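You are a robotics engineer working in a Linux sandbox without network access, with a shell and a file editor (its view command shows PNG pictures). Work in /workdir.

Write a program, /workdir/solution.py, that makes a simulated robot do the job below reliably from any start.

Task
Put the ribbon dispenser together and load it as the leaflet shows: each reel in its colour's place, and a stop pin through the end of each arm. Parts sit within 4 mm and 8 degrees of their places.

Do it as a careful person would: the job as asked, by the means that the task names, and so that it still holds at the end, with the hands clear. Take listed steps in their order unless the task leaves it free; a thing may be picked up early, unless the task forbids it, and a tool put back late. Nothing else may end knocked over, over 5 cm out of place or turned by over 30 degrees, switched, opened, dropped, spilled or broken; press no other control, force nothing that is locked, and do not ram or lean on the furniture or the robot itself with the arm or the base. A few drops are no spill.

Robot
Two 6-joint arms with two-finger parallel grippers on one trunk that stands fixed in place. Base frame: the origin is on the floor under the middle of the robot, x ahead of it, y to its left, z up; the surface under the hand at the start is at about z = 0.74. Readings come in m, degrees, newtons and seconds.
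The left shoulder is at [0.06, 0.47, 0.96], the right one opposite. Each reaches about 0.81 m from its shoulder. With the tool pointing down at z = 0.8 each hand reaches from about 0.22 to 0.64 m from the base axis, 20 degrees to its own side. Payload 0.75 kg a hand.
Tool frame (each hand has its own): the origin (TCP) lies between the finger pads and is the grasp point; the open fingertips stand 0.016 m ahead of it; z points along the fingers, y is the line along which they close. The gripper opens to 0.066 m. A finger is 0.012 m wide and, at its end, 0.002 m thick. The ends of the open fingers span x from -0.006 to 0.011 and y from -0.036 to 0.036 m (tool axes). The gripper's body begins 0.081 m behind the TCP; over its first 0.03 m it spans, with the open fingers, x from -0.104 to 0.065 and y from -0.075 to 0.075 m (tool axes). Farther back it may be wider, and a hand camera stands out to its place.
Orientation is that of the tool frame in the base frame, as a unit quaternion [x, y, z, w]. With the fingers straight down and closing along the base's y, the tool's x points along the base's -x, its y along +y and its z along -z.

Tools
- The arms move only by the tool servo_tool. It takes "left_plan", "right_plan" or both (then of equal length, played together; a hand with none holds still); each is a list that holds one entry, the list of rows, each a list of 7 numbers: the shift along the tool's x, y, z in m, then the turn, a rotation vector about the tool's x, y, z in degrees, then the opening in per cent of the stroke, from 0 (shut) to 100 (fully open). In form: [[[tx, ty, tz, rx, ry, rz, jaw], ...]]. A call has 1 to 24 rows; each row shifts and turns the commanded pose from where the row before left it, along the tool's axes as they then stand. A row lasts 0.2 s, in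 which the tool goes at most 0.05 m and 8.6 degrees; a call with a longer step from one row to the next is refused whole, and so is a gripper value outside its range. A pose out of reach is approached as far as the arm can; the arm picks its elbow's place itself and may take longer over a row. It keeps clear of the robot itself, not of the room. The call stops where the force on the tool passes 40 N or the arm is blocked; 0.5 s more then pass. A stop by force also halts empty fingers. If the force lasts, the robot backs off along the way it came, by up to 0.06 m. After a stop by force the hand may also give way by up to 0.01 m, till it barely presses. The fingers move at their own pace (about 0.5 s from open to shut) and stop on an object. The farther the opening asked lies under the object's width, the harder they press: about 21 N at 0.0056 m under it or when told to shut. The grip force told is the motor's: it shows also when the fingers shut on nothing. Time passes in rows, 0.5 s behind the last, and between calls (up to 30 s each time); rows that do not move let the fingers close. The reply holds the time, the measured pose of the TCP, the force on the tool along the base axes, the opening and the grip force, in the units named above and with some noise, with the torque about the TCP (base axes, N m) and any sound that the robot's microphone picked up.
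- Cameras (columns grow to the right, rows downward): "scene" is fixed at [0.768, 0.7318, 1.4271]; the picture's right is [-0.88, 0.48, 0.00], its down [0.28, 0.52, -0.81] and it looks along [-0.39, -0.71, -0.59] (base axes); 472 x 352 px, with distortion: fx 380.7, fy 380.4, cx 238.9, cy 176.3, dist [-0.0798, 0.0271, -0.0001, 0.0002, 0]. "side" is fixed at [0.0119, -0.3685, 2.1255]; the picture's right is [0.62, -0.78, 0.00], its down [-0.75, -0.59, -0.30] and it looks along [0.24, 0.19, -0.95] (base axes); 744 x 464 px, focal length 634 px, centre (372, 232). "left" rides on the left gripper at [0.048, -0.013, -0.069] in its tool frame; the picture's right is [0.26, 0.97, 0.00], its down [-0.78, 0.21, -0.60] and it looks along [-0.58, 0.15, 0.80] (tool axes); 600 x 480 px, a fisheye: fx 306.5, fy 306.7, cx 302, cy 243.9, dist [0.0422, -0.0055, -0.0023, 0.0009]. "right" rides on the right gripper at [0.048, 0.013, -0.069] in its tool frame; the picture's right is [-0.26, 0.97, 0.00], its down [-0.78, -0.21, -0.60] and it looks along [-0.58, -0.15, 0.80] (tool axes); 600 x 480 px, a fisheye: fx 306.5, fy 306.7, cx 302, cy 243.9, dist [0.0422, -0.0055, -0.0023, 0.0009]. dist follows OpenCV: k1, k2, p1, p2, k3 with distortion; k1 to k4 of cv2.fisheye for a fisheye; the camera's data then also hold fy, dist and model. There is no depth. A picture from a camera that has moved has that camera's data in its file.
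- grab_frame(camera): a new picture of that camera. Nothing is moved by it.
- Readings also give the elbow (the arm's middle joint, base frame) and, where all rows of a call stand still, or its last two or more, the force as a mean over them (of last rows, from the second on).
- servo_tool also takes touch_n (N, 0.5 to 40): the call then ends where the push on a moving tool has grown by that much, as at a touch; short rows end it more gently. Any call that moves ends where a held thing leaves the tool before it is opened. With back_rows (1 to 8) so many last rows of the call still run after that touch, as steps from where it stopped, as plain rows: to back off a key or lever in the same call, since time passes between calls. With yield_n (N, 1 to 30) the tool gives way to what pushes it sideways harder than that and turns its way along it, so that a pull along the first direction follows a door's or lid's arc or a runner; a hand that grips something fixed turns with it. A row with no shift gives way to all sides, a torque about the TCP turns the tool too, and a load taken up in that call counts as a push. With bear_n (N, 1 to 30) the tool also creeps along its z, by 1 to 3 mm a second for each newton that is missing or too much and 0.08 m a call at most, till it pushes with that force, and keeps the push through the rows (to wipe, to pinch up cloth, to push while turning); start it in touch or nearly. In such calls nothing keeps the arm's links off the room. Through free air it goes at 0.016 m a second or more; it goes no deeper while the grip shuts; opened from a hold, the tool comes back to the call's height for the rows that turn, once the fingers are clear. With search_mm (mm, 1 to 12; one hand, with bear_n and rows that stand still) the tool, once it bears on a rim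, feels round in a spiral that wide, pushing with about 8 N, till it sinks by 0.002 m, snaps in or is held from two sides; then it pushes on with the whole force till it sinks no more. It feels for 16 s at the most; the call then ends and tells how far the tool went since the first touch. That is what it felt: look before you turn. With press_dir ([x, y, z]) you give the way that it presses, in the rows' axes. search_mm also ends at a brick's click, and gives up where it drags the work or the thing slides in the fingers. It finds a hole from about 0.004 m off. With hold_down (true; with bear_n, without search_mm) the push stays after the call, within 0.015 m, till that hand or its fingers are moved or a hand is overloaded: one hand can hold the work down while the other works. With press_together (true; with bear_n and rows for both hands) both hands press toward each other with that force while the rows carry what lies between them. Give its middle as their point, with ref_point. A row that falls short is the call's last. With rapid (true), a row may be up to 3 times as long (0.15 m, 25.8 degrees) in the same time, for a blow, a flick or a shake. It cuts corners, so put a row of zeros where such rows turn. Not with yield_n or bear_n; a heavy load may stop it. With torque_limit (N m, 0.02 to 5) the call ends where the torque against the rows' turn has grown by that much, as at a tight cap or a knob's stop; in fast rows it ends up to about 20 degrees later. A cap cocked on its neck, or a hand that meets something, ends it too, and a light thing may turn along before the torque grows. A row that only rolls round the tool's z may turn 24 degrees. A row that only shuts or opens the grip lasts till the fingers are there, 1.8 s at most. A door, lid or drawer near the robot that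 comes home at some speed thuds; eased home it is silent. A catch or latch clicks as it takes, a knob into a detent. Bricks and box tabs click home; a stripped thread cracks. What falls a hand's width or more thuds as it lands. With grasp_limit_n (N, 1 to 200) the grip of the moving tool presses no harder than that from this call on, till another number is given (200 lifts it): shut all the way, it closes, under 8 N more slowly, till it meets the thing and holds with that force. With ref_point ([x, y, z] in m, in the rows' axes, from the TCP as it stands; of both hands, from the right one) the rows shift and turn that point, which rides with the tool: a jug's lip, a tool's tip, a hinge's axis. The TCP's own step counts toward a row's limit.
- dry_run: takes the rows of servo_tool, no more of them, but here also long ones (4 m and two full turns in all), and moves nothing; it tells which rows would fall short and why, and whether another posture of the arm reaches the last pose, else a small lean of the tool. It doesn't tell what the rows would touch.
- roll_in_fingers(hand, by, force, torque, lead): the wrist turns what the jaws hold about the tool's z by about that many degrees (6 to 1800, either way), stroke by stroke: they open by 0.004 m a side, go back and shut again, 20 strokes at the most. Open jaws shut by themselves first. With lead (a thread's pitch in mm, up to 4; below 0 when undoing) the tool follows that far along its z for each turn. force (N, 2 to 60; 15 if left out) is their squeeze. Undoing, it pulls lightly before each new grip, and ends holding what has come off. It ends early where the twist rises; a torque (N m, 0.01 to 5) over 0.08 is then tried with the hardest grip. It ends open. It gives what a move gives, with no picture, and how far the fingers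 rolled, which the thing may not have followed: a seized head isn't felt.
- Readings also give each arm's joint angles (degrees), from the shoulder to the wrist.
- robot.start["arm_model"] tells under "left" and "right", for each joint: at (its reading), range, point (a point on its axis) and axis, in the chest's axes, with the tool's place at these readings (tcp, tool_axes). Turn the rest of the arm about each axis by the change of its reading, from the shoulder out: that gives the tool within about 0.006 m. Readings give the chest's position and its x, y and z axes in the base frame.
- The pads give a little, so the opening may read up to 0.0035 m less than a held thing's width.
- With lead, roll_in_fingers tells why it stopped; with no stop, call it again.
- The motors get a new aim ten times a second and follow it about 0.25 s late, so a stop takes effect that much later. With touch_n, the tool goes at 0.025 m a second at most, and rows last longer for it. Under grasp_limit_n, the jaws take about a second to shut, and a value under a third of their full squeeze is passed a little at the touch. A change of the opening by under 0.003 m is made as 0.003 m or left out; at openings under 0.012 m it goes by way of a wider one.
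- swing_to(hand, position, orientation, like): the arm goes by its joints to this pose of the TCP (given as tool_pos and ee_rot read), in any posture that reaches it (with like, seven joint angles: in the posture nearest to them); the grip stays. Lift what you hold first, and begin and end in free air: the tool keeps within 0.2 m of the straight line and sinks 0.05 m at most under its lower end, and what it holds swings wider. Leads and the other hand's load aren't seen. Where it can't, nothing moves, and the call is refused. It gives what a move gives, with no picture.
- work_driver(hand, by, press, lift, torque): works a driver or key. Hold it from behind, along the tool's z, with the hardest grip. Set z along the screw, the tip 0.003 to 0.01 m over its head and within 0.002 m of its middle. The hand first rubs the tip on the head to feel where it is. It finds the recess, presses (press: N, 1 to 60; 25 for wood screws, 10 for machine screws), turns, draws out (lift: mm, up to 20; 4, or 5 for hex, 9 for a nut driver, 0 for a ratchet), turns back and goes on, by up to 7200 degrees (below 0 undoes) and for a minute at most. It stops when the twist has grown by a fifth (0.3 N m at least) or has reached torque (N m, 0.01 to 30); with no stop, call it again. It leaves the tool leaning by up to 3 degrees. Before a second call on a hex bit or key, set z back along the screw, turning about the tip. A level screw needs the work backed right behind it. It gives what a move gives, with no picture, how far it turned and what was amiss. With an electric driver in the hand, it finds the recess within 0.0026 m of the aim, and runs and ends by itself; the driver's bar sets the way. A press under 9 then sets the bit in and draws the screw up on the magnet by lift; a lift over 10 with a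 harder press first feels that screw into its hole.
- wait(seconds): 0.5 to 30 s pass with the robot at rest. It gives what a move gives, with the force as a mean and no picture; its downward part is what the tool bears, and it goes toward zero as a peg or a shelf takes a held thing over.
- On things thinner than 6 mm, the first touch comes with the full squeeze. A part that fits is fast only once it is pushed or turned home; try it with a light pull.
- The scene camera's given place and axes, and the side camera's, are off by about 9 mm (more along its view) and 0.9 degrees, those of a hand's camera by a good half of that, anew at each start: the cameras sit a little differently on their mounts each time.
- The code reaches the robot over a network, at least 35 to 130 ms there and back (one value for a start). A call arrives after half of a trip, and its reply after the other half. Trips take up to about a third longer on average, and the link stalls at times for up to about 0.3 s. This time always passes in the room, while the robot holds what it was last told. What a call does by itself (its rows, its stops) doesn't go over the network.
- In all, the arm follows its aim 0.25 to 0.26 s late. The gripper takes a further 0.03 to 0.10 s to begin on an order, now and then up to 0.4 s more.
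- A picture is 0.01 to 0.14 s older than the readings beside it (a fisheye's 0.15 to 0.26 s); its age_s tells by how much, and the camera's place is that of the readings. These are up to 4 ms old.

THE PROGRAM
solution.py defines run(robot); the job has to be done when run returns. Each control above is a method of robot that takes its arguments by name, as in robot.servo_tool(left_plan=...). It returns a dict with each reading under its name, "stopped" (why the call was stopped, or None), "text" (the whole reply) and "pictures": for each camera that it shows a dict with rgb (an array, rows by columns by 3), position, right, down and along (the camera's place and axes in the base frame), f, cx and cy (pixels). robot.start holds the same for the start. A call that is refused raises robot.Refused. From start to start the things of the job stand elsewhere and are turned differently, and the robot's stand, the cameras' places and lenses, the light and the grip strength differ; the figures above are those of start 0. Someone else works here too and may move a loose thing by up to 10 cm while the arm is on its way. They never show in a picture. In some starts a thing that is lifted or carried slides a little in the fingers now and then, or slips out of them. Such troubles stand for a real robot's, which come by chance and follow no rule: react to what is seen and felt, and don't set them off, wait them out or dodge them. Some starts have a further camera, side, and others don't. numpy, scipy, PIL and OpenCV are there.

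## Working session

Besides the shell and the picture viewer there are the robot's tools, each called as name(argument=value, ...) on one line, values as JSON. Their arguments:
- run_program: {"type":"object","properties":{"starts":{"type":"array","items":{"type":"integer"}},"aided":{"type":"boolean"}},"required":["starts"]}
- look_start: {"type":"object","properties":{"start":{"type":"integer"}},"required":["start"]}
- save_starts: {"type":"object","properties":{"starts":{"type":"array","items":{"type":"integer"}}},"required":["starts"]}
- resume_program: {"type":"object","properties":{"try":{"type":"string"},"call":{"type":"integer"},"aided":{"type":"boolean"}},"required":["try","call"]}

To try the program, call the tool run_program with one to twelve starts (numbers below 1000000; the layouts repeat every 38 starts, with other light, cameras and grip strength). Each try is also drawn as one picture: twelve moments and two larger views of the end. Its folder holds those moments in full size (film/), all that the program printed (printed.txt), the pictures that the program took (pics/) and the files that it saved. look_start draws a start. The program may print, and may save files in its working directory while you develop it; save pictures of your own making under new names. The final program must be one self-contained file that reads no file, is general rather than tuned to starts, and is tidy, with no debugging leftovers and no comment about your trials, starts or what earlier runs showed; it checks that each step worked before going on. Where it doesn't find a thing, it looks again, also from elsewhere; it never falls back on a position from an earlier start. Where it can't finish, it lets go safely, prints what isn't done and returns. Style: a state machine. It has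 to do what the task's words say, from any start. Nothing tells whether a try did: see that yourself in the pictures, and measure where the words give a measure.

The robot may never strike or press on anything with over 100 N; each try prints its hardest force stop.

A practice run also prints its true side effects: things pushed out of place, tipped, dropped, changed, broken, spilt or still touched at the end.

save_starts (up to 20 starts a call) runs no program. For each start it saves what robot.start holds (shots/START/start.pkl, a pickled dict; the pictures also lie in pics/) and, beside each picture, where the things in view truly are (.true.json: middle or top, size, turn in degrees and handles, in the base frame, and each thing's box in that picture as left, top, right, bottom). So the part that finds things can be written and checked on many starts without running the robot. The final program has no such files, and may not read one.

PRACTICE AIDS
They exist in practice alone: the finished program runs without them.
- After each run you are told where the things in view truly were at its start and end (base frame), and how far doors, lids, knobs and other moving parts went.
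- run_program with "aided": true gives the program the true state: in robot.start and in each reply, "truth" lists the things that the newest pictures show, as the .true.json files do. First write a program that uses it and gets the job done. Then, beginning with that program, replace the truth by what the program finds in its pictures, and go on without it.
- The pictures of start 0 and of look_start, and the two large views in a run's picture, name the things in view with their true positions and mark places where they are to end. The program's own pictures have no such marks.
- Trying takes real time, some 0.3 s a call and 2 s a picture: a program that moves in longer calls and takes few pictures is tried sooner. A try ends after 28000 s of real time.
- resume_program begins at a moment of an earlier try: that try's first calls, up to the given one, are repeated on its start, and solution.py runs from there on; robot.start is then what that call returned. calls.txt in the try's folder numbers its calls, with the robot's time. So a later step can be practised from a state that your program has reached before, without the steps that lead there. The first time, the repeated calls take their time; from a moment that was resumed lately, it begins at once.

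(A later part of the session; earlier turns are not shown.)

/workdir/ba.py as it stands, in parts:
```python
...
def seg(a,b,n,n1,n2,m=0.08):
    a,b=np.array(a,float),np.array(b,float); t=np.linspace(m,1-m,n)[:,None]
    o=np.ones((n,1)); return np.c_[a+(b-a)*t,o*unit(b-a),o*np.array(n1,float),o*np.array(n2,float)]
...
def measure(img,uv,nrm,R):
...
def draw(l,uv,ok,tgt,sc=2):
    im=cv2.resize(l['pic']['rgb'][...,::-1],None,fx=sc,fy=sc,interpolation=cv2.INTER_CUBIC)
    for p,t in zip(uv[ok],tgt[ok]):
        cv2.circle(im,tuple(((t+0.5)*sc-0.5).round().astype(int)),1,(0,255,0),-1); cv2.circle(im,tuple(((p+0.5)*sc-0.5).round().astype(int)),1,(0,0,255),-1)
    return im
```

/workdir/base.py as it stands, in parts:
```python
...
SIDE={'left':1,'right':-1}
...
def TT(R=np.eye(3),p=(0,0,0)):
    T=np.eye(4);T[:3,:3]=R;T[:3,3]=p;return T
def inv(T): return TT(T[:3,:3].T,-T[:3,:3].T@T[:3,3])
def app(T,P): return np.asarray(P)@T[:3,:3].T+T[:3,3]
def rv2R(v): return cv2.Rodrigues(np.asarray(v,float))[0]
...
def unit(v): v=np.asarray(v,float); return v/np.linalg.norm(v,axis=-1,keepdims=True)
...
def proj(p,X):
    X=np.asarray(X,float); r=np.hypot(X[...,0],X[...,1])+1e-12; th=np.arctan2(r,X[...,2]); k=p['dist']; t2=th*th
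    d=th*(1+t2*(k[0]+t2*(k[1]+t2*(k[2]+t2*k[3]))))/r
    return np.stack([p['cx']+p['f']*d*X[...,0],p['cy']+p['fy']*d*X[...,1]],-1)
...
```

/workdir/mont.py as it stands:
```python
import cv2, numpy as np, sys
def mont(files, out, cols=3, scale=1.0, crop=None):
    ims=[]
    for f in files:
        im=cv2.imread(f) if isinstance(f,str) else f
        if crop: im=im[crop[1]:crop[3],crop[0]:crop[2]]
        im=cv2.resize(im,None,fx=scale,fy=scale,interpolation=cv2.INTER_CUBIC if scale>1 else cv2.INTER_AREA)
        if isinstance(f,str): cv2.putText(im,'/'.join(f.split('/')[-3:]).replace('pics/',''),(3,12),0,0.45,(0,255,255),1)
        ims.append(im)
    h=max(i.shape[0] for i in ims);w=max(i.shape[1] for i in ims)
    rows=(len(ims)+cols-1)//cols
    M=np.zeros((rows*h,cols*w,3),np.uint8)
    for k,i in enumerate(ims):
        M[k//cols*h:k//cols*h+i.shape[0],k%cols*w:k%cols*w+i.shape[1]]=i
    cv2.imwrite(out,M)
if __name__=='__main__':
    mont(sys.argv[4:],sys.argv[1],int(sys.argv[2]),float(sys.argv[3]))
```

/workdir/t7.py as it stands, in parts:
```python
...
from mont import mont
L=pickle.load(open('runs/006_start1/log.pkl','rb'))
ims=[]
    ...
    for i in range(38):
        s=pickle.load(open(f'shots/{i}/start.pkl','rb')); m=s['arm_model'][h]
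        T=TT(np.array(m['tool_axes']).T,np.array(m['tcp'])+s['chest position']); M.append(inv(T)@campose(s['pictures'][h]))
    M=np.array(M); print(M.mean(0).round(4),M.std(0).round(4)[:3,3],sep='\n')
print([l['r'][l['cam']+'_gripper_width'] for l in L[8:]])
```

View /workdir/v/a.png

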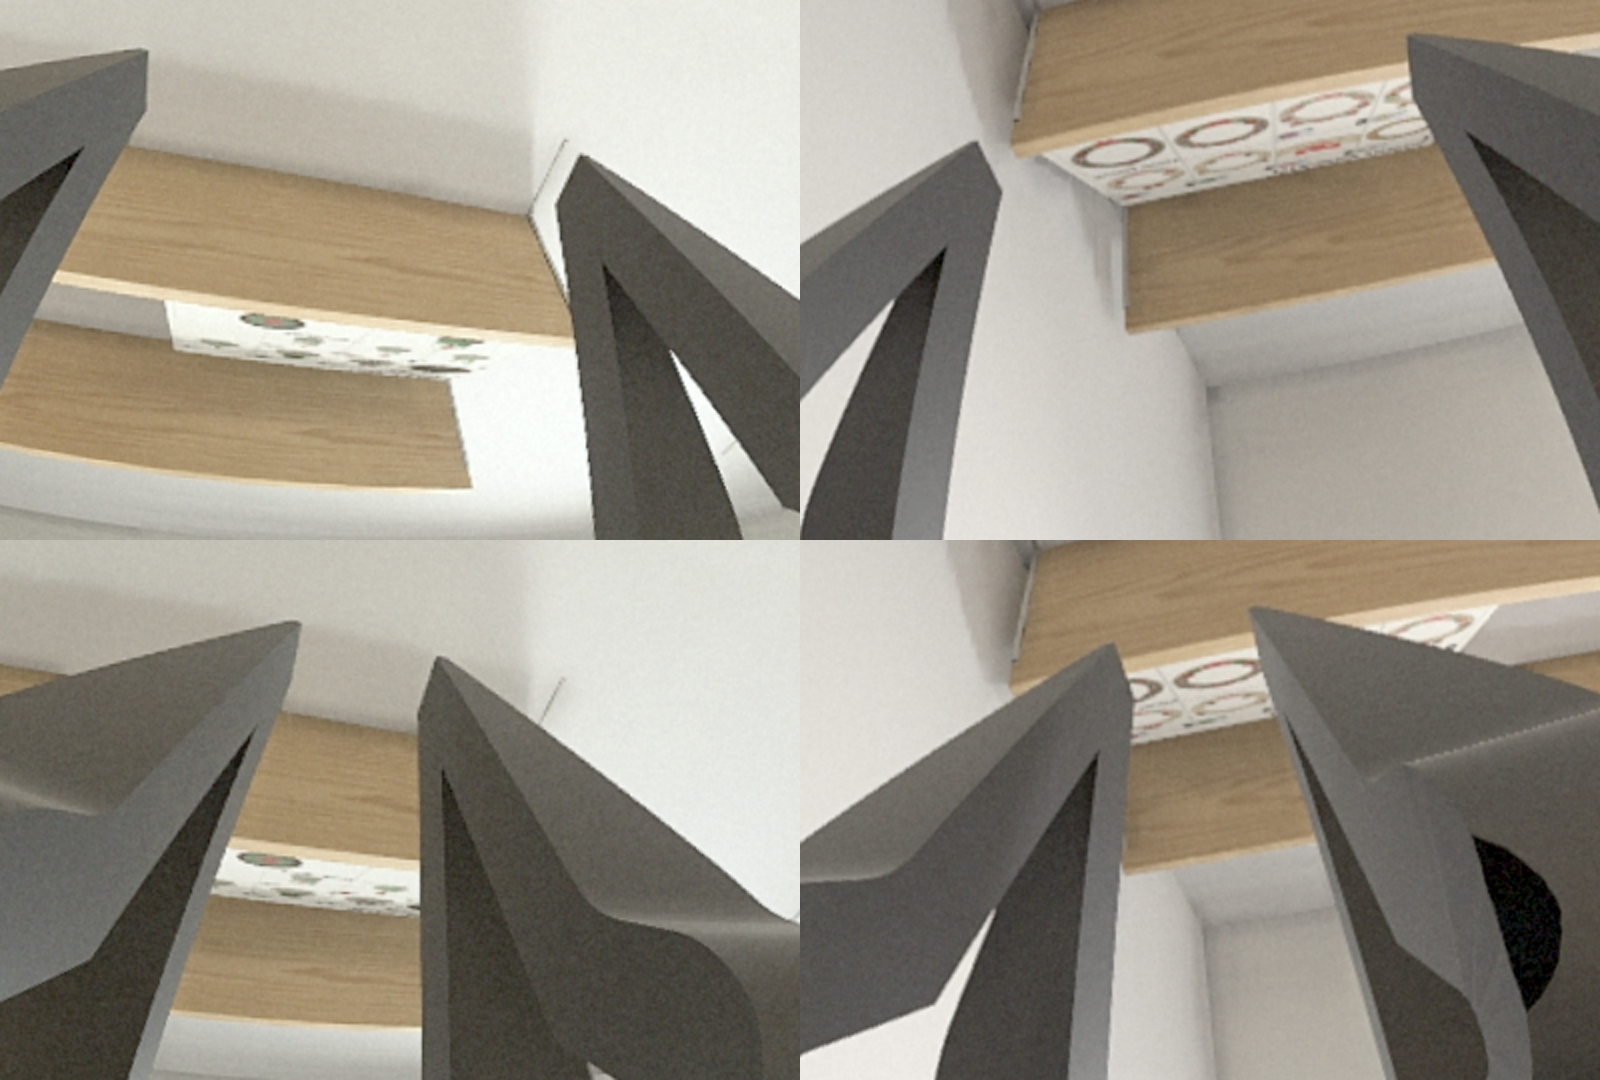

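```bash
cd /workdir; cat > t8.py <<'E'
from ba import *
from mont import mont
M0={'left':TT(np.array([[0.2556,-0.7759,-0.5767],[0.9668,0.2051,0.1526],[0,-0.5965,0.8026]]),[0.0479,-0.0126,-0.0705]),'right':TT(np.array([[-0.2563,-0.7758,-0.5766],[0.9666,-0.2057,-0.1529],[0,-0.5965,0.8026]]),[0.0478,0.0127,-0.0688])}
L=pickle.load(open('runs/006_start1/log.pkl','rb'))
V=[(l['pic'],l['cam'],l['r'][l['cam']+'_gripper_width'],(1,l['cam'])) for l in L[8:] if l['tag'] in('f100','f75','f50','f30')]
for i in range(38):
    s=pickle.load(open(f'shots/{i}/start.pkl','rb'))
    for h in SIDE: V.append((s['pictures'][h],h,s[h+'_gripper_width'],(i,h)))
keys=sorted({v[3] for v in V})
S=dict(xa=0.006,xb=-0.002,zt=0.016,y0=0.0,ix=-0.4,iy=0.06,oy=0.001,ox=0.4,oyy=0.47)
names=list(S)
def model(s,w):
    E=[]
    for g in (1,-1):
        y=w/2+s['y0'];Z=[0,0,1]
        E+=[seg([s['xa'],g*y,s['zt']],[s['xb'],g*y,s['zt']],5,Z,Z,0.2),seg([s['xb'],g*y,s['zt']],[s['xb']+0.04*s['ix'],g*(y+0.04*s['iy']),s['zt']-0.04],14,Z,Z),
            seg([s['xa'],g*(y+s['oy']),s['zt']],[s['xa']+0.03*s['ox'],g*(y+s['oy']+0.03*s['oyy']),s['zt']-0.03],14,Z,Z)]
    return np.vstack(E)
cam=lambda h,x:M0[h]@TT(rv2R(x[3:]),x[:3])
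X={k:np.zeros(6) for k in keys}
img=[np.repeat(((cv2.GaussianBlur(v[0]['rgb'],(0,0),0.5).max(2).astype(np.float32)).clip(50,130)/1.5)[...,None],3,2) for v in V]
def P(v,s,x,E=None): return proj(v[0],app(inv(cam(v[1],x)),model(s,v[2])[:,:3] if E is None else E))
for it,R in enumerate([25,20,15,10,8,6,4,3,3,3,3]):
    O=[]
    for v,im in zip(V,img):
        E=model(S,v[2]);uv=P(v,S,X[v[3]]);n=unit(P(v,S,X[v[3]],E[:,:3]+1e-4*E[:,3:6])-uv)[:,::-1]*[1,-1];d,g=measure(im,uv,n,R);O.append((uv+d[:,None]*n,n,g>1.5,d,uv))
    for inner in range(2):
        ns=len(names);N=ns+6*len(keys);H=np.zeros((N,N));b=np.zeros(N)
        for v,(t,n,ok,d,_) in zip(V,O):
            f=lambda s,x:((P(v,s,x)-t)*n).sum(1);x=X[v[3]];r=f(S,x);k=keys.index(v[3])
            J=np.array([(f({**S,nm:S[nm]+1e-5},x)-r)/1e-5 for nm in names]+[(f(S,x+np.eye(6)[j]*1e-5)-r)/1e-5 for j in range(6)]).T
            w=ok/(1+(r/(R*.3))**2)/(R*.3)**2;ii=np.r_[:ns,ns+6*k:ns+6*k+6];H[np.ix_(ii,ii)]+=J.T@(J*w[:,None]);b[ii]-=J.T@(r*w)
        for k,key in enumerate(keys):
            jj=np.r_[ns+6*k:ns+6*k+6];pw=1/np.array([.002]*3+[.007]*3)**2;H[jj,jj]+=pw;b[jj]-=pw*X[key]
        H[range(ns),range(ns)]+=[1e4,1e4,1e4,1e4,100,100,1e4,100,100]
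        dx=np.linalg.solve(H,b)
        for j,nm in enumerate(names): S[nm]+=dx[j]
        for k,key in enumerate(keys): X[key]=X[key]+dx[ns+6*k:ns+6*k+6]
print({k:round(float(v),4) for k,v in S.items()})
for h in SIDE:
    A=np.array([X[k] for k in keys if k[1]==h]);print(h,(A.mean(0)*1000).round(1),(A.std(0)*1000).round(1),(np.abs(A).max(0)*1000).round(1))
print(np.round([np.median(np.abs(o[3][o[2]])) for o in O],2)); print((X[(16,'left')]*1000).round(1))
mont([draw({'pic':V[i][0]},O[i][4],O[i][2],O[i][0],1.3)[150:500] for i in (0,7,20,21)],'v/a.png',2,1)
E
python3 t8.py
```

```text
{'xa': 0.0091, 'xb': -0.0005, 'zt': 0.015, 'y0': -0.0001, 'ix': -0.3527, 'iy': 0.0968, 'oy': 0.0025, 'ox': 0.205, 'oyy': 0.4172}
left [ 0.  -0.6  0.6  0.4  0.2 -0.7] [2.9 3.1 5.5 3.3 3.4 5.8] [ 7.2  9.2 14.8  9.1  7.9 21.1]
right [-0.3  0.6 -0.5 -0.3  0.4  0.3] [2.7 2.6 5.3 3.8 4.2 5. ] [ 5.8  5.  10.3  8.5  8.9 11.9]
[0.18 0.16 0.22 0.24 0.21 0.15 0.18 0.22 0.18 0.19 0.22 0.1  0.12 0.1
 0.16 0.11 0.27 0.13 0.14 0.08 0.22 0.3  0.19 0.07 0.17 0.17 0.17 0.14
 0.12 0.12 0.3  0.16 0.14 0.17 0.11 0.26 0.27 0.18 0.13 0.21 0.15 0.14
 0.17 0.08 0.16 0.11 0.18 0.09 0.14 0.13 0.09 0.14 0.2  0.15 0.21 0.15
 0.27 0.19 0.2  0.18 0.23 0.24 0.23 0.19 0.19 0.12 0.12 0.16 0.08 0.24
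 0.17 0.2  0.13 0.15 0.38 0.11 0.18 0.13 0.17 0.18 0.15 0.09 0.7  0.15]
[-0.1 -3.1  1.1  9.1  0.6  6.7]
```

View /workdir/v/a.png

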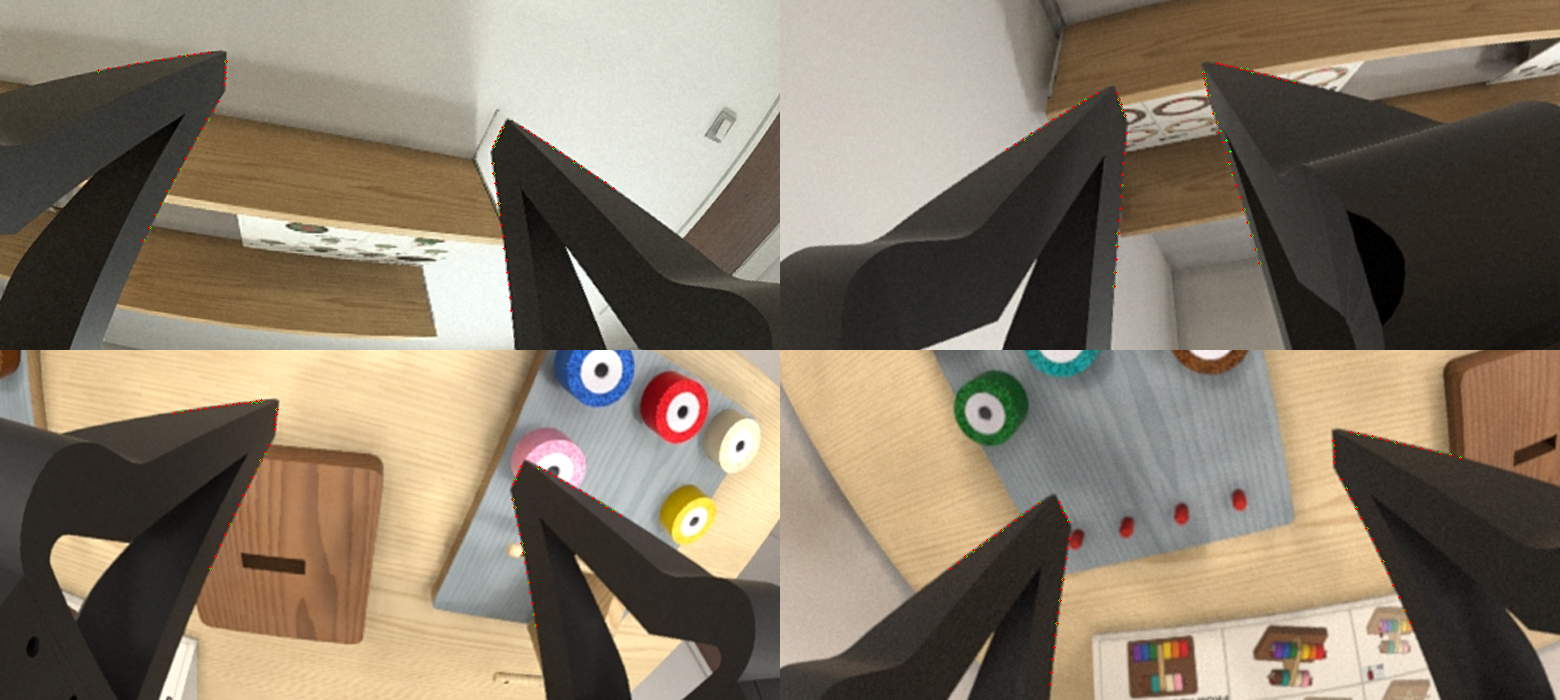

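```bash
cd /workdir && ls && cat base.py
```

```text
__pycache__
ba.py
ba16.pkl
base.py
mont.py
pics
runs
shots
solution.py
start0
t0.py
t1.py
t2.py
t3.py
t4.py
t5.py
t6.py
t7.py
t8.py
v
import numpy as np, cv2, time, os, pickle
from scipy.spatial.transform import Rotation as Rot
rad=np.radians; deg=np.degrees
SIDE={'left':1,'right':-1}
def Rx(a): c,s=np.cos(a),np.sin(a); return np.array([[1,0,0],[0,c,-s],[0,s,c]])
def Ry(a): c,s=np.cos(a),np.sin(a); return np.array([[c,0,s],[0,1,0],[-s,0,c]])
def Rz(a): c,s=np.cos(a),np.sin(a); return np.array([[c,-s,0],[s,c,0],[0,0,1]])
def TT(R=np.eye(3),p=(0,0,0)):
    T=np.eye(4);T[:3,:3]=R;T[:3,3]=p;return T
def inv(T): return TT(T[:3,:3].T,-T[:3,:3].T@T[:3,3])
def app(T,P): return np.asarray(P)@T[:3,:3].T+T[:3,3]
def rv2R(v): return cv2.Rodrigues(np.asarray(v,float))[0]
def R2rv(R): return Rot.from_matrix(R).as_rotvec()
def unit(v): v=np.asarray(v,float); return v/np.linalg.norm(v,axis=-1,keepdims=True)
def pose(r,h): return TT(Rot.from_quat(r[h+'_ee_rot']).as_matrix(),r[h+'_tool_pos'])
def mk(p,z,y):
    z=unit(z); y=np.array(y,float); y=unit(y-z*(y@z))
    return TT(np.c_[np.cross(y,z),y,z],p)
LO=rad([-175,-104,2,-175,-105,-175]);HI=rad([175,70,178,175,126,175])
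def joints(r,h):
    q=rad(r[h+'_joint angles']);s=SIDE[h]
    return np.array([-s*q[0],q[1],q[3],-s*q[4],q[5],-s*q[6]])
def fk(h,a):
    R=Rz(a[0])@Ry(a[1]); p=np.array([0.06,0.47*SIDE[h],0.96])+R@[0.06,0,0.3]
    R=R@Ry(a[2]); p=p+R[:,2]*0.3
    R=R@Rz(a[3])@Ry(a[4])@Rz(a[5])
    return TT(R,p+R[:,2]*0.1997)
def ik(h,T,like):
    w=T[:3,3]-T[:3,2]*0.1997-[0.06,0.47*SIDE[h],0.96]
    a0=np.arctan2(w[1],w[0]); r=np.hypot(w[0],w[1]); d=np.hypot(r,w[2]); L=np.hypot(0.06,0.3); off=np.arctan2(0.06,0.3)
    c=(d*d-L*L-0.09)/(2*L*0.3)
    if abs(c)>1: return None
    e=np.arccos(c); a1=np.arctan2(r,w[2])-np.arctan2(0.3*np.sin(e),L+0.3*np.cos(e))-off; a2=e+off
    M=(Rz(a0)@Ry(a1+a2)).T@T[:3,:3]
    best=None
    for s in (1,-1):
        a=np.array([a0,a1,a2,np.arctan2(s*M[1,2],s*M[0,2]),s*np.arccos(np.clip(M[2,2],-1,1)),np.arctan2(s*M[2,1],-s*M[2,0])])
        if (a>LO).all() and (a<HI).all() and (best is None or np.abs(a-like).sum()<np.abs(best-like).sum()): best=a
    return best
def row(A,B,jaw):
    D=inv(A)@B
    return [*map(float,D[:3,3]),*map(float,deg(R2rv(D[:3,:3]))),float(jaw)]
def line(A,B,step=0.04,rs=8.0):
    d=B[:3,3]-A[:3,3]; rv=R2rv(A[:3,:3].T@B[:3,:3])
    n=int(max(1,np.ceil(np.linalg.norm(d)/step),np.ceil(deg(np.linalg.norm(rv))/rs)))
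    return [TT(A[:3,:3]@rv2R(rv*i/n),A[:3,3]+d*i/n) for i in range(1,n+1)]
def err(A,B):
    return np.round((B[:3,3]-A[:3,3])*1000,1), np.round(deg(R2rv(B[:3,:3]@A[:3,:3].T)),1)
def campose(p):
    U,_,V=np.linalg.svd(np.c_[p['right'],p['down'],p['along']]); return TT(U@V,p['position'])
def proj(p,X):
    X=np.asarray(X,float); r=np.hypot(X[...,0],X[...,1])+1e-12; th=np.arctan2(r,X[...,2]); k=p['dist']; t2=th*th
    d=th*(1+t2*(k[0]+t2*(k[1]+t2*(k[2]+t2*k[3]))))/r
    return np.stack([p['cx']+p['f']*d*X[...,0],p['cy']+p['fy']*d*X[...,1]],-1)
def rays(p,uv):
    uv=np.asarray(uv,float); x=(uv[...,0]-p['cx'])/p['f']; y=(uv[...,1]-p['cy'])/p['fy']; d=np.hypot(x,y)+1e-12; k=p['dist']; th=d.copy()
    for _ in range(8):
        t2=th*th; th=d/(1+t2*(k[0]+t2*(k[1]+t2*(k[2]+t2*k[3]))))
    return np.stack([np.sin(th)*x/d,np.sin(th)*y/d,np.cos(th)],-1)
class Dev:
    def __init__(s,robot):
        s.robot=robot; s.r=robot.start; s.cmd={h:pose(s.r,h) for h in SIDE}; s.jaw={h:100 for h in SIDE}; s.log=[]; s.quiet=False
        s.cam={h:inv(s.cmd[h])@campose(s.r['pictures'][h]) for h in SIDE}
    def play(s,h,Ts,**k):
        rs=[row(a,b,s.jaw[h]) for a,b in zip([s.cmd[h]]+Ts[:-1],Ts)]
        for i in range(0,len(rs),24):
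            s.r=s.robot.servo_tool(**{h+'_plan':[rs[i:i+24]]},**k)
            if s.r['stopped']: print('STOP',s.r['text'])
        s.cmd[h]=Ts[-1]
        if not s.quiet: print(h,len(rs),'t',s.r['time'],'err',*err(Ts[-1],pose(s.r,h)),s.r[h+'_contact_force'],np.round(deg(joints(s.r,h)),1))
        return s.r
    def go(s,h,T,**k): return s.play(h,line(s.cmd[h],T),**k)
    def jgo(s,h,T):
        a=ik(h,s.cmd[h],joints(s.r,h)); b=ik(h,T,a)
        if b is None: print('no ik',T[:3,3]); return None
        n=1
        while True:
            Ts=[fk(h,a+(b-a)*i/n) for i in range(1,n+1)]
            rs=np.array([row(x,y,0) for x,y in zip([s.cmd[h]]+Ts[:-1],Ts)])
            if np.linalg.norm(rs[:,:3],axis=1).max()<0.04 and np.linalg.norm(rs[:,3:6],axis=1).max()<8 and deg(np.abs(b-a).max())/n<12: break
            n+=1
        return s.play(h,Ts)
    def grip(s,h,j,**k):
        s.jaw[h]=j; return s.play(h,[s.cmd[h]],**k)
    def pic(s,c,tag='',wait=True):
        if wait: s.r=s.robot.wait(seconds=0.5)
        g=s.robot.grab_frame(camera=c); p=g['pictures'][c]
        s.log.append(dict(cam=c,tag=tag,pic=p,r={k:v for k,v in s.r.items() if k!='pictures'},cmd=dict(s.cmd),truth=g.get('truth'))); return p
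    def lookpose(s,h,target,dist,az,el,roll=0):
        """camera at azimuth az / elevation el (deg) from the target, aimed a bit above picture centre"""
        d=-np.array([np.cos(rad(el))*np.cos(rad(az)),np.cos(rad(el))*np.sin(rad(az)),np.sin(rad(el))])
        y=np.array([np.sin(rad(az)),-np.cos(rad(az)),0])
        Tc=mk(np.array(target)-d*dist,d,y)
        Tt=mk(Tc[:3,3],Tc[:3,:3]@Rz(rad(roll))@Ry(rad(25))@[0,0,1],Tc[:3,:3]@Rz(rad(roll))@[0,1,0])
        Tt[:3,3]-=Tt[:3,:3]@s.cam[h][:3,3]
        return Tt
    def save(s): pickle.dump(s.log,open('log.pkl','wb'))
```

```bash
cd /workdir && cat ba.py && cat t8.py && cat shots/0/pics/*left*.true.json | head -c 5000
```

```text
import pickle,cv2
from base import *
from scipy.optimize import least_squares
from scipy import ndimage as ni
def seg(a,b,n,n1,n2,m=0.08):
    a,b=np.array(a,float),np.array(b,float); t=np.linspace(m,1-m,n)[:,None]
    o=np.ones((n,1)); return np.c_[a+(b-a)*t,o*unit(b-a),o*np.array(n1,float),o*np.array(n2,float)]
def circ(c,ax,r,n,n1,out=1):
    ax=np.array(ax,float); u=unit(np.cross(ax,[0.3,0.5,0.81])); v=np.cross(ax,u); a=np.linspace(0,2*np.pi,n,endpoint=False)[:,None]
    d=np.cos(a)*u+np.sin(a)*v; o=np.ones((n,1))
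    return np.c_[np.array(c)+r*d,np.cross(ax,d),o*np.array(n1,float),d*out if out else o*np.array(n1,float)]
def sil(a,b,r,n,C):
    a,b=np.array(a,float),np.array(b,float); ax=unit(b-a); w=C-a; w=w-ax*(w@ax); D=np.linalg.norm(w); w/=D; s=np.cross(ax,w); k=min(r/D,0.99); out=[]
    for sg in (1,-1):
        nn=k*w+sg*np.sqrt(1-k*k)*s; out.append(seg(a+r*nn,b+r*nn,n,w,w))
    return np.vstack(out)
def rect(x0,x1,y0,y1,z,nx,ny,m=0.1,inner=False):
    Z=[0,0,1]; f=(lambda n:Z) if inner else (lambda n:n)
    return np.vstack([seg([x0,y0,z],[x1,y0,z],nx,Z,f([0,-1,0]),m),seg([x0,y1,z],[x1,y1,z],nx,Z,f([0,1,0]),m),seg([x0,y0,z],[x0,y1,z],ny,Z,f([-1,0,0]),m),seg([x1,y0,z],[x1,y1,z],ny,Z,f([1,0,0]),m)])
def prism_planes(poly,ax,lo,hi):
    i,j=[k for k in range(3) if k!=ax]; pl=[]; poly=np.array(poly,float); c=poly.mean(0)
    for a,b in zip(poly,np.roll(poly,-1,0)):
        n=unit([b[1]-a[1],a[0]-b[0]]); n*=np.sign(n@(a-c)); N=np.zeros(4); N[i],N[j],N[3]=n[0],n[1],n@a; pl.append(N)
    for s,v in ((1,hi),(-1,-lo)):
        N=np.zeros(4); N[ax]=s; N[3]=v; pl.append(N)
    return np.array(pl)
def ngon(c,r,n=12): a=np.arange(n)*2*np.pi/n; return np.c_[c[0]+r*np.cos(a),c[1]+r*np.sin(a)]
def hidden(C,P,T,pl,shrink=0.0004):
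    Ti=inv(T); C=app(Ti,C); P=app(Ti,P)
    a=pl[:,:3]@C-pl[:,3]+shrink; b=P@pl[:,:3].T-pl[:,3]+shrink
    t=a/(a-b+1e-15); lo=np.where((a>0)&(b<=0),t,0).max(1); hi=np.where((a<=0)&(b>0),t,1).min(1)
    return (lo<hi)&~((a>0)&(b>0)).any(1)
def fingermask(rgb):
    g=cv2.GaussianBlur(rgb,(0,0),1).astype(int); m=((g.max(2)<75)&(g.max(2)-g.min(2)<18)).astype(np.uint8)
    m=cv2.morphologyEx(m,cv2.MORPH_OPEN,np.ones((3,3),np.uint8))
    n,l=cv2.connectedComponents(m); keep=set(l[-1])|set(l[:,0])|set(l[:,-1])|set(l[0]); keep.discard(0)
    return cv2.dilate(np.isin(l,list(keep)).astype(np.uint8),np.ones((9,9),np.uint8))>0
def measure(img,uv,nrm,R):
    s=np.arange(-R-3,R+3.01,0.5); tg=nrm[:,::-1]*[1,-1]; prof=0
    for k in (-2,-1,0,1,2):
        q=(uv[:,None]+s[None,:,None]*nrm[:,None]+k*tg[:,None]).astype(np.float32)
        prof=prof+cv2.remap(img,q[...,0],q[...,1],cv2.INTER_LINEAR)/5
    g=np.linalg.norm(ni.gaussian_filter1d(prof,2.0,axis=1,order=1),axis=2)
    w=g*np.exp(-0.5*(s/(R*0.9))**2); pk=(g[:,1:-1]>=g[:,:-2])&(g[:,1:-1]>g[:,2:])&(np.abs(s[1:-1])<=R)
    i=np.argmax(w[:,1:-1]*pk,1)+1; k=np.arange(len(uv)); a,b,c=g[k,i-1],g[k,i],g[k,i+1]
    return s[i]+0.25*(a-c)/(a-2*b+c-1e-9), b*pk[k,i-1]
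def draw(l,uv,ok,tgt,sc=2):
    im=cv2.resize(l['pic']['rgb'][...,::-1],None,fx=sc,fy=sc,interpolation=cv2.INTER_CUBIC)
    for p,t in zip(uv[ok],tgt[ok]):
        cv2.circle(im,tuple(((t+0.5)*sc-0.5).round().astype(int)),1,(0,255,0),-1); cv2.circle(im,tuple(((p+0.5)*sc-0.5).round().astype(int)),1,(0,0,255),-1)
    return im
from ba import *
from mont import mont
M0={'left':TT(np.array([[0.2556,-0.7759,-0.5767],[0.9668,0.2051,0.1526],[0,-0.5965,0.8026]]),[0.0479,-0.0126,-0.0705]),'right':TT(np.array([[-0.2563,-0.7758,-0.5766],[0.9666,-0.2057,-0.1529],[0,-0.5965,0.8026]]),[0.0478,0.0127,-0.0688])}
L=pickle.load(open('runs/006_start1/log.pkl','rb'))
V=[(l['pic'],l['cam'],l['r'][l['cam']+'_gripper_width'],(1,l['cam'])) for l in L[8:] if l['tag'] in('f100','f75','f50','f30')]
for i in range(38):
    s=pickle.load(open(f'shots/{i}/start.pkl','rb'))
    for h in SIDE: V.append((s['pictures'][h],h,s[h+'_gripper_width'],(i,h)))
keys=sorted({v[3] for v in V})
S=dict(xa=0.006,xb=-0.002,zt=0.016,y0=0.0,ix=-0.4,iy=0.06,oy=0.001,ox=0.4,oyy=0.47)
names=list(S)
def model(s,w):
    E=[]
    for g in (1,-1):
        y=w/2+s['y0'];Z=[0,0,1]
        E+=[seg([s['xa'],g*y,s['zt']],[s['xb'],g*y,s['zt']],5,Z,Z,0.2),seg([s['xb'],g*y,s['zt']],[s['xb']+0.04*s['ix'],g*(y+0.04*s['iy']),s['zt']-0.04],14,Z,Z),
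            seg([s['xa'],g*(y+s['oy']),s['zt']],[s['xa']+0.03*s['ox'],g*(y+s['oy']+0.03*s['oyy']),s['zt']-0.03],14,Z,Z)]
    return np.vstack(E)
cam=lambda h,x:M0[h]@TT(rv2R(x[3:]),x[:3])
X={k:np.zeros(6) for k in keys}
img=[np.repeat(((cv2.GaussianBlur(v[0]['rgb'],(0,0),0.5).max(2).astype(np.float32)).clip(50,130)/1.5)[...,None],3,2) for v in V]
def P(v,s,x,E=None): return proj(v[0],app(inv(cam(v[1],x)),model(s,v[2])[:,:3] if E is None else E))
for it,R in enumerate([25,20,15,10,8,6,4,3,3,3,3]):
    O=[]
    for v,im in zip(V,img):
        E=model(S,v[2]);uv=P(v,S,X[v[3]]);n=unit(P(v,S,X[v[3]],E[:,:3]+1e-4*E[:,3:6])-uv)[:,::-1]*[1,-1];d,g=measure(im,uv,n,R);O.append((uv+d[:,None]*n,n,g>1.5,d,uv))
    for inner in range(2):
        ns=len(names);N=ns+6*len(keys);H=np.zeros((N,N));b=np.zeros(N)
        for v,(t,n,ok,d,_) in zip(V,O):
            f=lambda s,x:((P(v,s,x)-t)*n).sum(1);x=X[v[3]];r=f(S,x);k=keys.index(v[3])
            J=np.array([(f({**S,nm:S[nm]+1e-5},x)-r)/1e-5 for nm in names]+[(f(S,x+np.eye(6)[j]*1e-5)-r)/1e-5 for j in range(6)]).T
            w=ok/(1+(r/(R*.3))**2)/(R*.3)**2;ii=np.r_[:ns,ns+6*k:ns+6*k+6];H[np.ix_(ii,ii)]+=J.T@(J*w[:,None]);b[ii]-=J.T@(r*w)
        for k,key in enumerate(keys):
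            jj=np.r_[ns+6*k:ns+6*k+6];pw=1/np.array([.002]*3+[.007]*3)**2;H[jj,jj]+=pw;b[jj]-=pw*X[key]
        H[range(ns),range(ns)]+=[1e4,1e4,1e4,1e4,100,100,1e4,100,100]
        dx=np.linalg.solve(H,b)
        for j,nm in enumerate(names): S[nm]+=dx[j]
        for k,key in enumerate(keys): X[key]=X[key]+dx[ns+6*k:ns+6*k+6]
print({k:round(float(v),4) for k,v in S.items()})
for h in SIDE:
    A=np.array([X[k] for k in keys if k[1]==h]);print(h,(A.mean(0)*1000).round(1),(A.std(0)*1000).round(1),(np.abs(A).max(0)*1000).round(1))
print(np.round([np.median(np.abs(o[3][o[2]])) for o in O],2)); print((X[(16,'left')]*1000).round(1))
mont([draw({'pic':V[i][0]},O[i][4],O[i][2],O[i][0],1.3)[150:500] for i in (0,7,20,21)],'v/a.png',2,1)
{"time_s": 0.0, "things": [{"name": "dispenser foot", "centre": [0.445, 0.018, 0.754], "size": [0.21, 0.18, 0.028], "yaw": 83.0, "tilt": 0, "foot_top_z": [0.74, 0.768], "box": [81, 47, 295, 258]}, {"name": "dispenser upright", "centre": [0.49, 0.341, 0.81], "size": [0.208, 0.144, 0.132], "yaw": -87.0, "tilt": 0, "foot_top_z": [0.744, 0.876], "box": [366, 213, 511, 353]}, {"name": "ribbon reel", "centre": [0.376, 0.421, 0.77], "size": [0.053, 0.053, 0.025], "yaw": -87.0, "tilt": 0, "foot_top_z": [0.758, 0.783], "box": [487, 182, 533, 230]}, {"name": "ribbon reel", "centre": [0.302, -0.364, 0.77], "size": [0.053, 0.053, 0.025], "yaw": -89.0, "tilt": 0, "foot_top_z": [0.758, 0.783]}, {"name": "ribbon reel", "centre": [0.281, 0.34, 0.77], "size": [0.053, 0.053, 0.025], "yaw": -27.0, "tilt": 0, "foot_top_z": [0.758, 0.783], "box": [473, 85, 536, 150]}, {"name": "ribbon reel", "centre": [0.386, -0.362, 0.77], "size": [0.053, 0.053, 0.025], "yaw": -89.0, "tilt": 0, "foot_top_z": [0.758, 0.783], "box": [-45, 96, -39, 114]}, {"name": "ribbon reel", "centre":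 [0.301, 0.245, 0.77], "size": [0.053, 0.053, 0.025], "yaw": -87.0, "tilt": 0, "foot_top_z": [0.758, 0.783], "box": [394, 69, 461, 134]}, {"name": "ribbon reel", "centre": [0.297, -0.192, 0.77], "size": [0.053, 0.053, 0.025], "yaw": -89.0, "tilt": 0, "foot_top_z": [0.758, 0.783], "box": [-26, -27, 64, 73]}, {"name": "ribbon reel", "centre": [0.292, 0.417, 0.77], "size": [0.053, 0.053, 0.025], "yaw": -87.0, "tilt": 0, "foot_top_z": [0.758, 0.783], "box": [515, 121, 567, 179]}, {"name": "ribbon reel", "centre": [0.385, 0.249, 0.77], "size": [0.053, 0.053, 0.025], "yaw": -87.0, "tilt": 0, "foot_top_z": [0.758, 0.783], "box": [370, 146, 426, 202]}, {"name": "ribbon reel", "centre": [0.342, -0.278, 0.77], "size": [0.053, 0.053, 0.025], "yaw": -95.0, "tilt": 0, "foot_top_z": [0.758, 0.783], "box": [-41, 26, 8, 98]}, {"name": "ribbon reel", "centre": [0.381, -0.19, 0.77], "size": [0.053, 0.053, 0.025], "yaw": -89.0, "tilt": 0, "foot_top_z": [0.758, 0.783], "box": [-12, 61, 53, 134]}, {"name": "stop pin", "centre": [0.52, -0.197, 0.761], "size": [0.012, 0.012, 0.032], "yaw": -89.0, "tilt": 0, "foot_top_z": [0.744, 0.777], "box": [26, 190, 39, 201]}, {"name": "stop pin", "centre": [0.522, -0.247, 0.761], "size": [0.012, 0.012, 0.032], "yaw": -89.0, "tilt": 0, "foot_top_z": [0.744, 0.777], "box": [1, 186, 15, 201]}, {"name": "stop pin", "centre": [0.523, -0.297, 0.761], "size": [0.012, 0.012, 0.032], "yaw": -89.0, "tilt": 0, "foot_top_z": [0.744, 0.777], "box": [-20, 182, -7, 196]}, {"name": "stop pin", "centre": [0.524, -0.347, 0.761], "size": [0.012, 0.012, 0.032], "yaw": -89.0, "tilt": 0, "foot_top_z": [0.744, 0.777], "box": [-38, 179, -26, 193]}]}
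```

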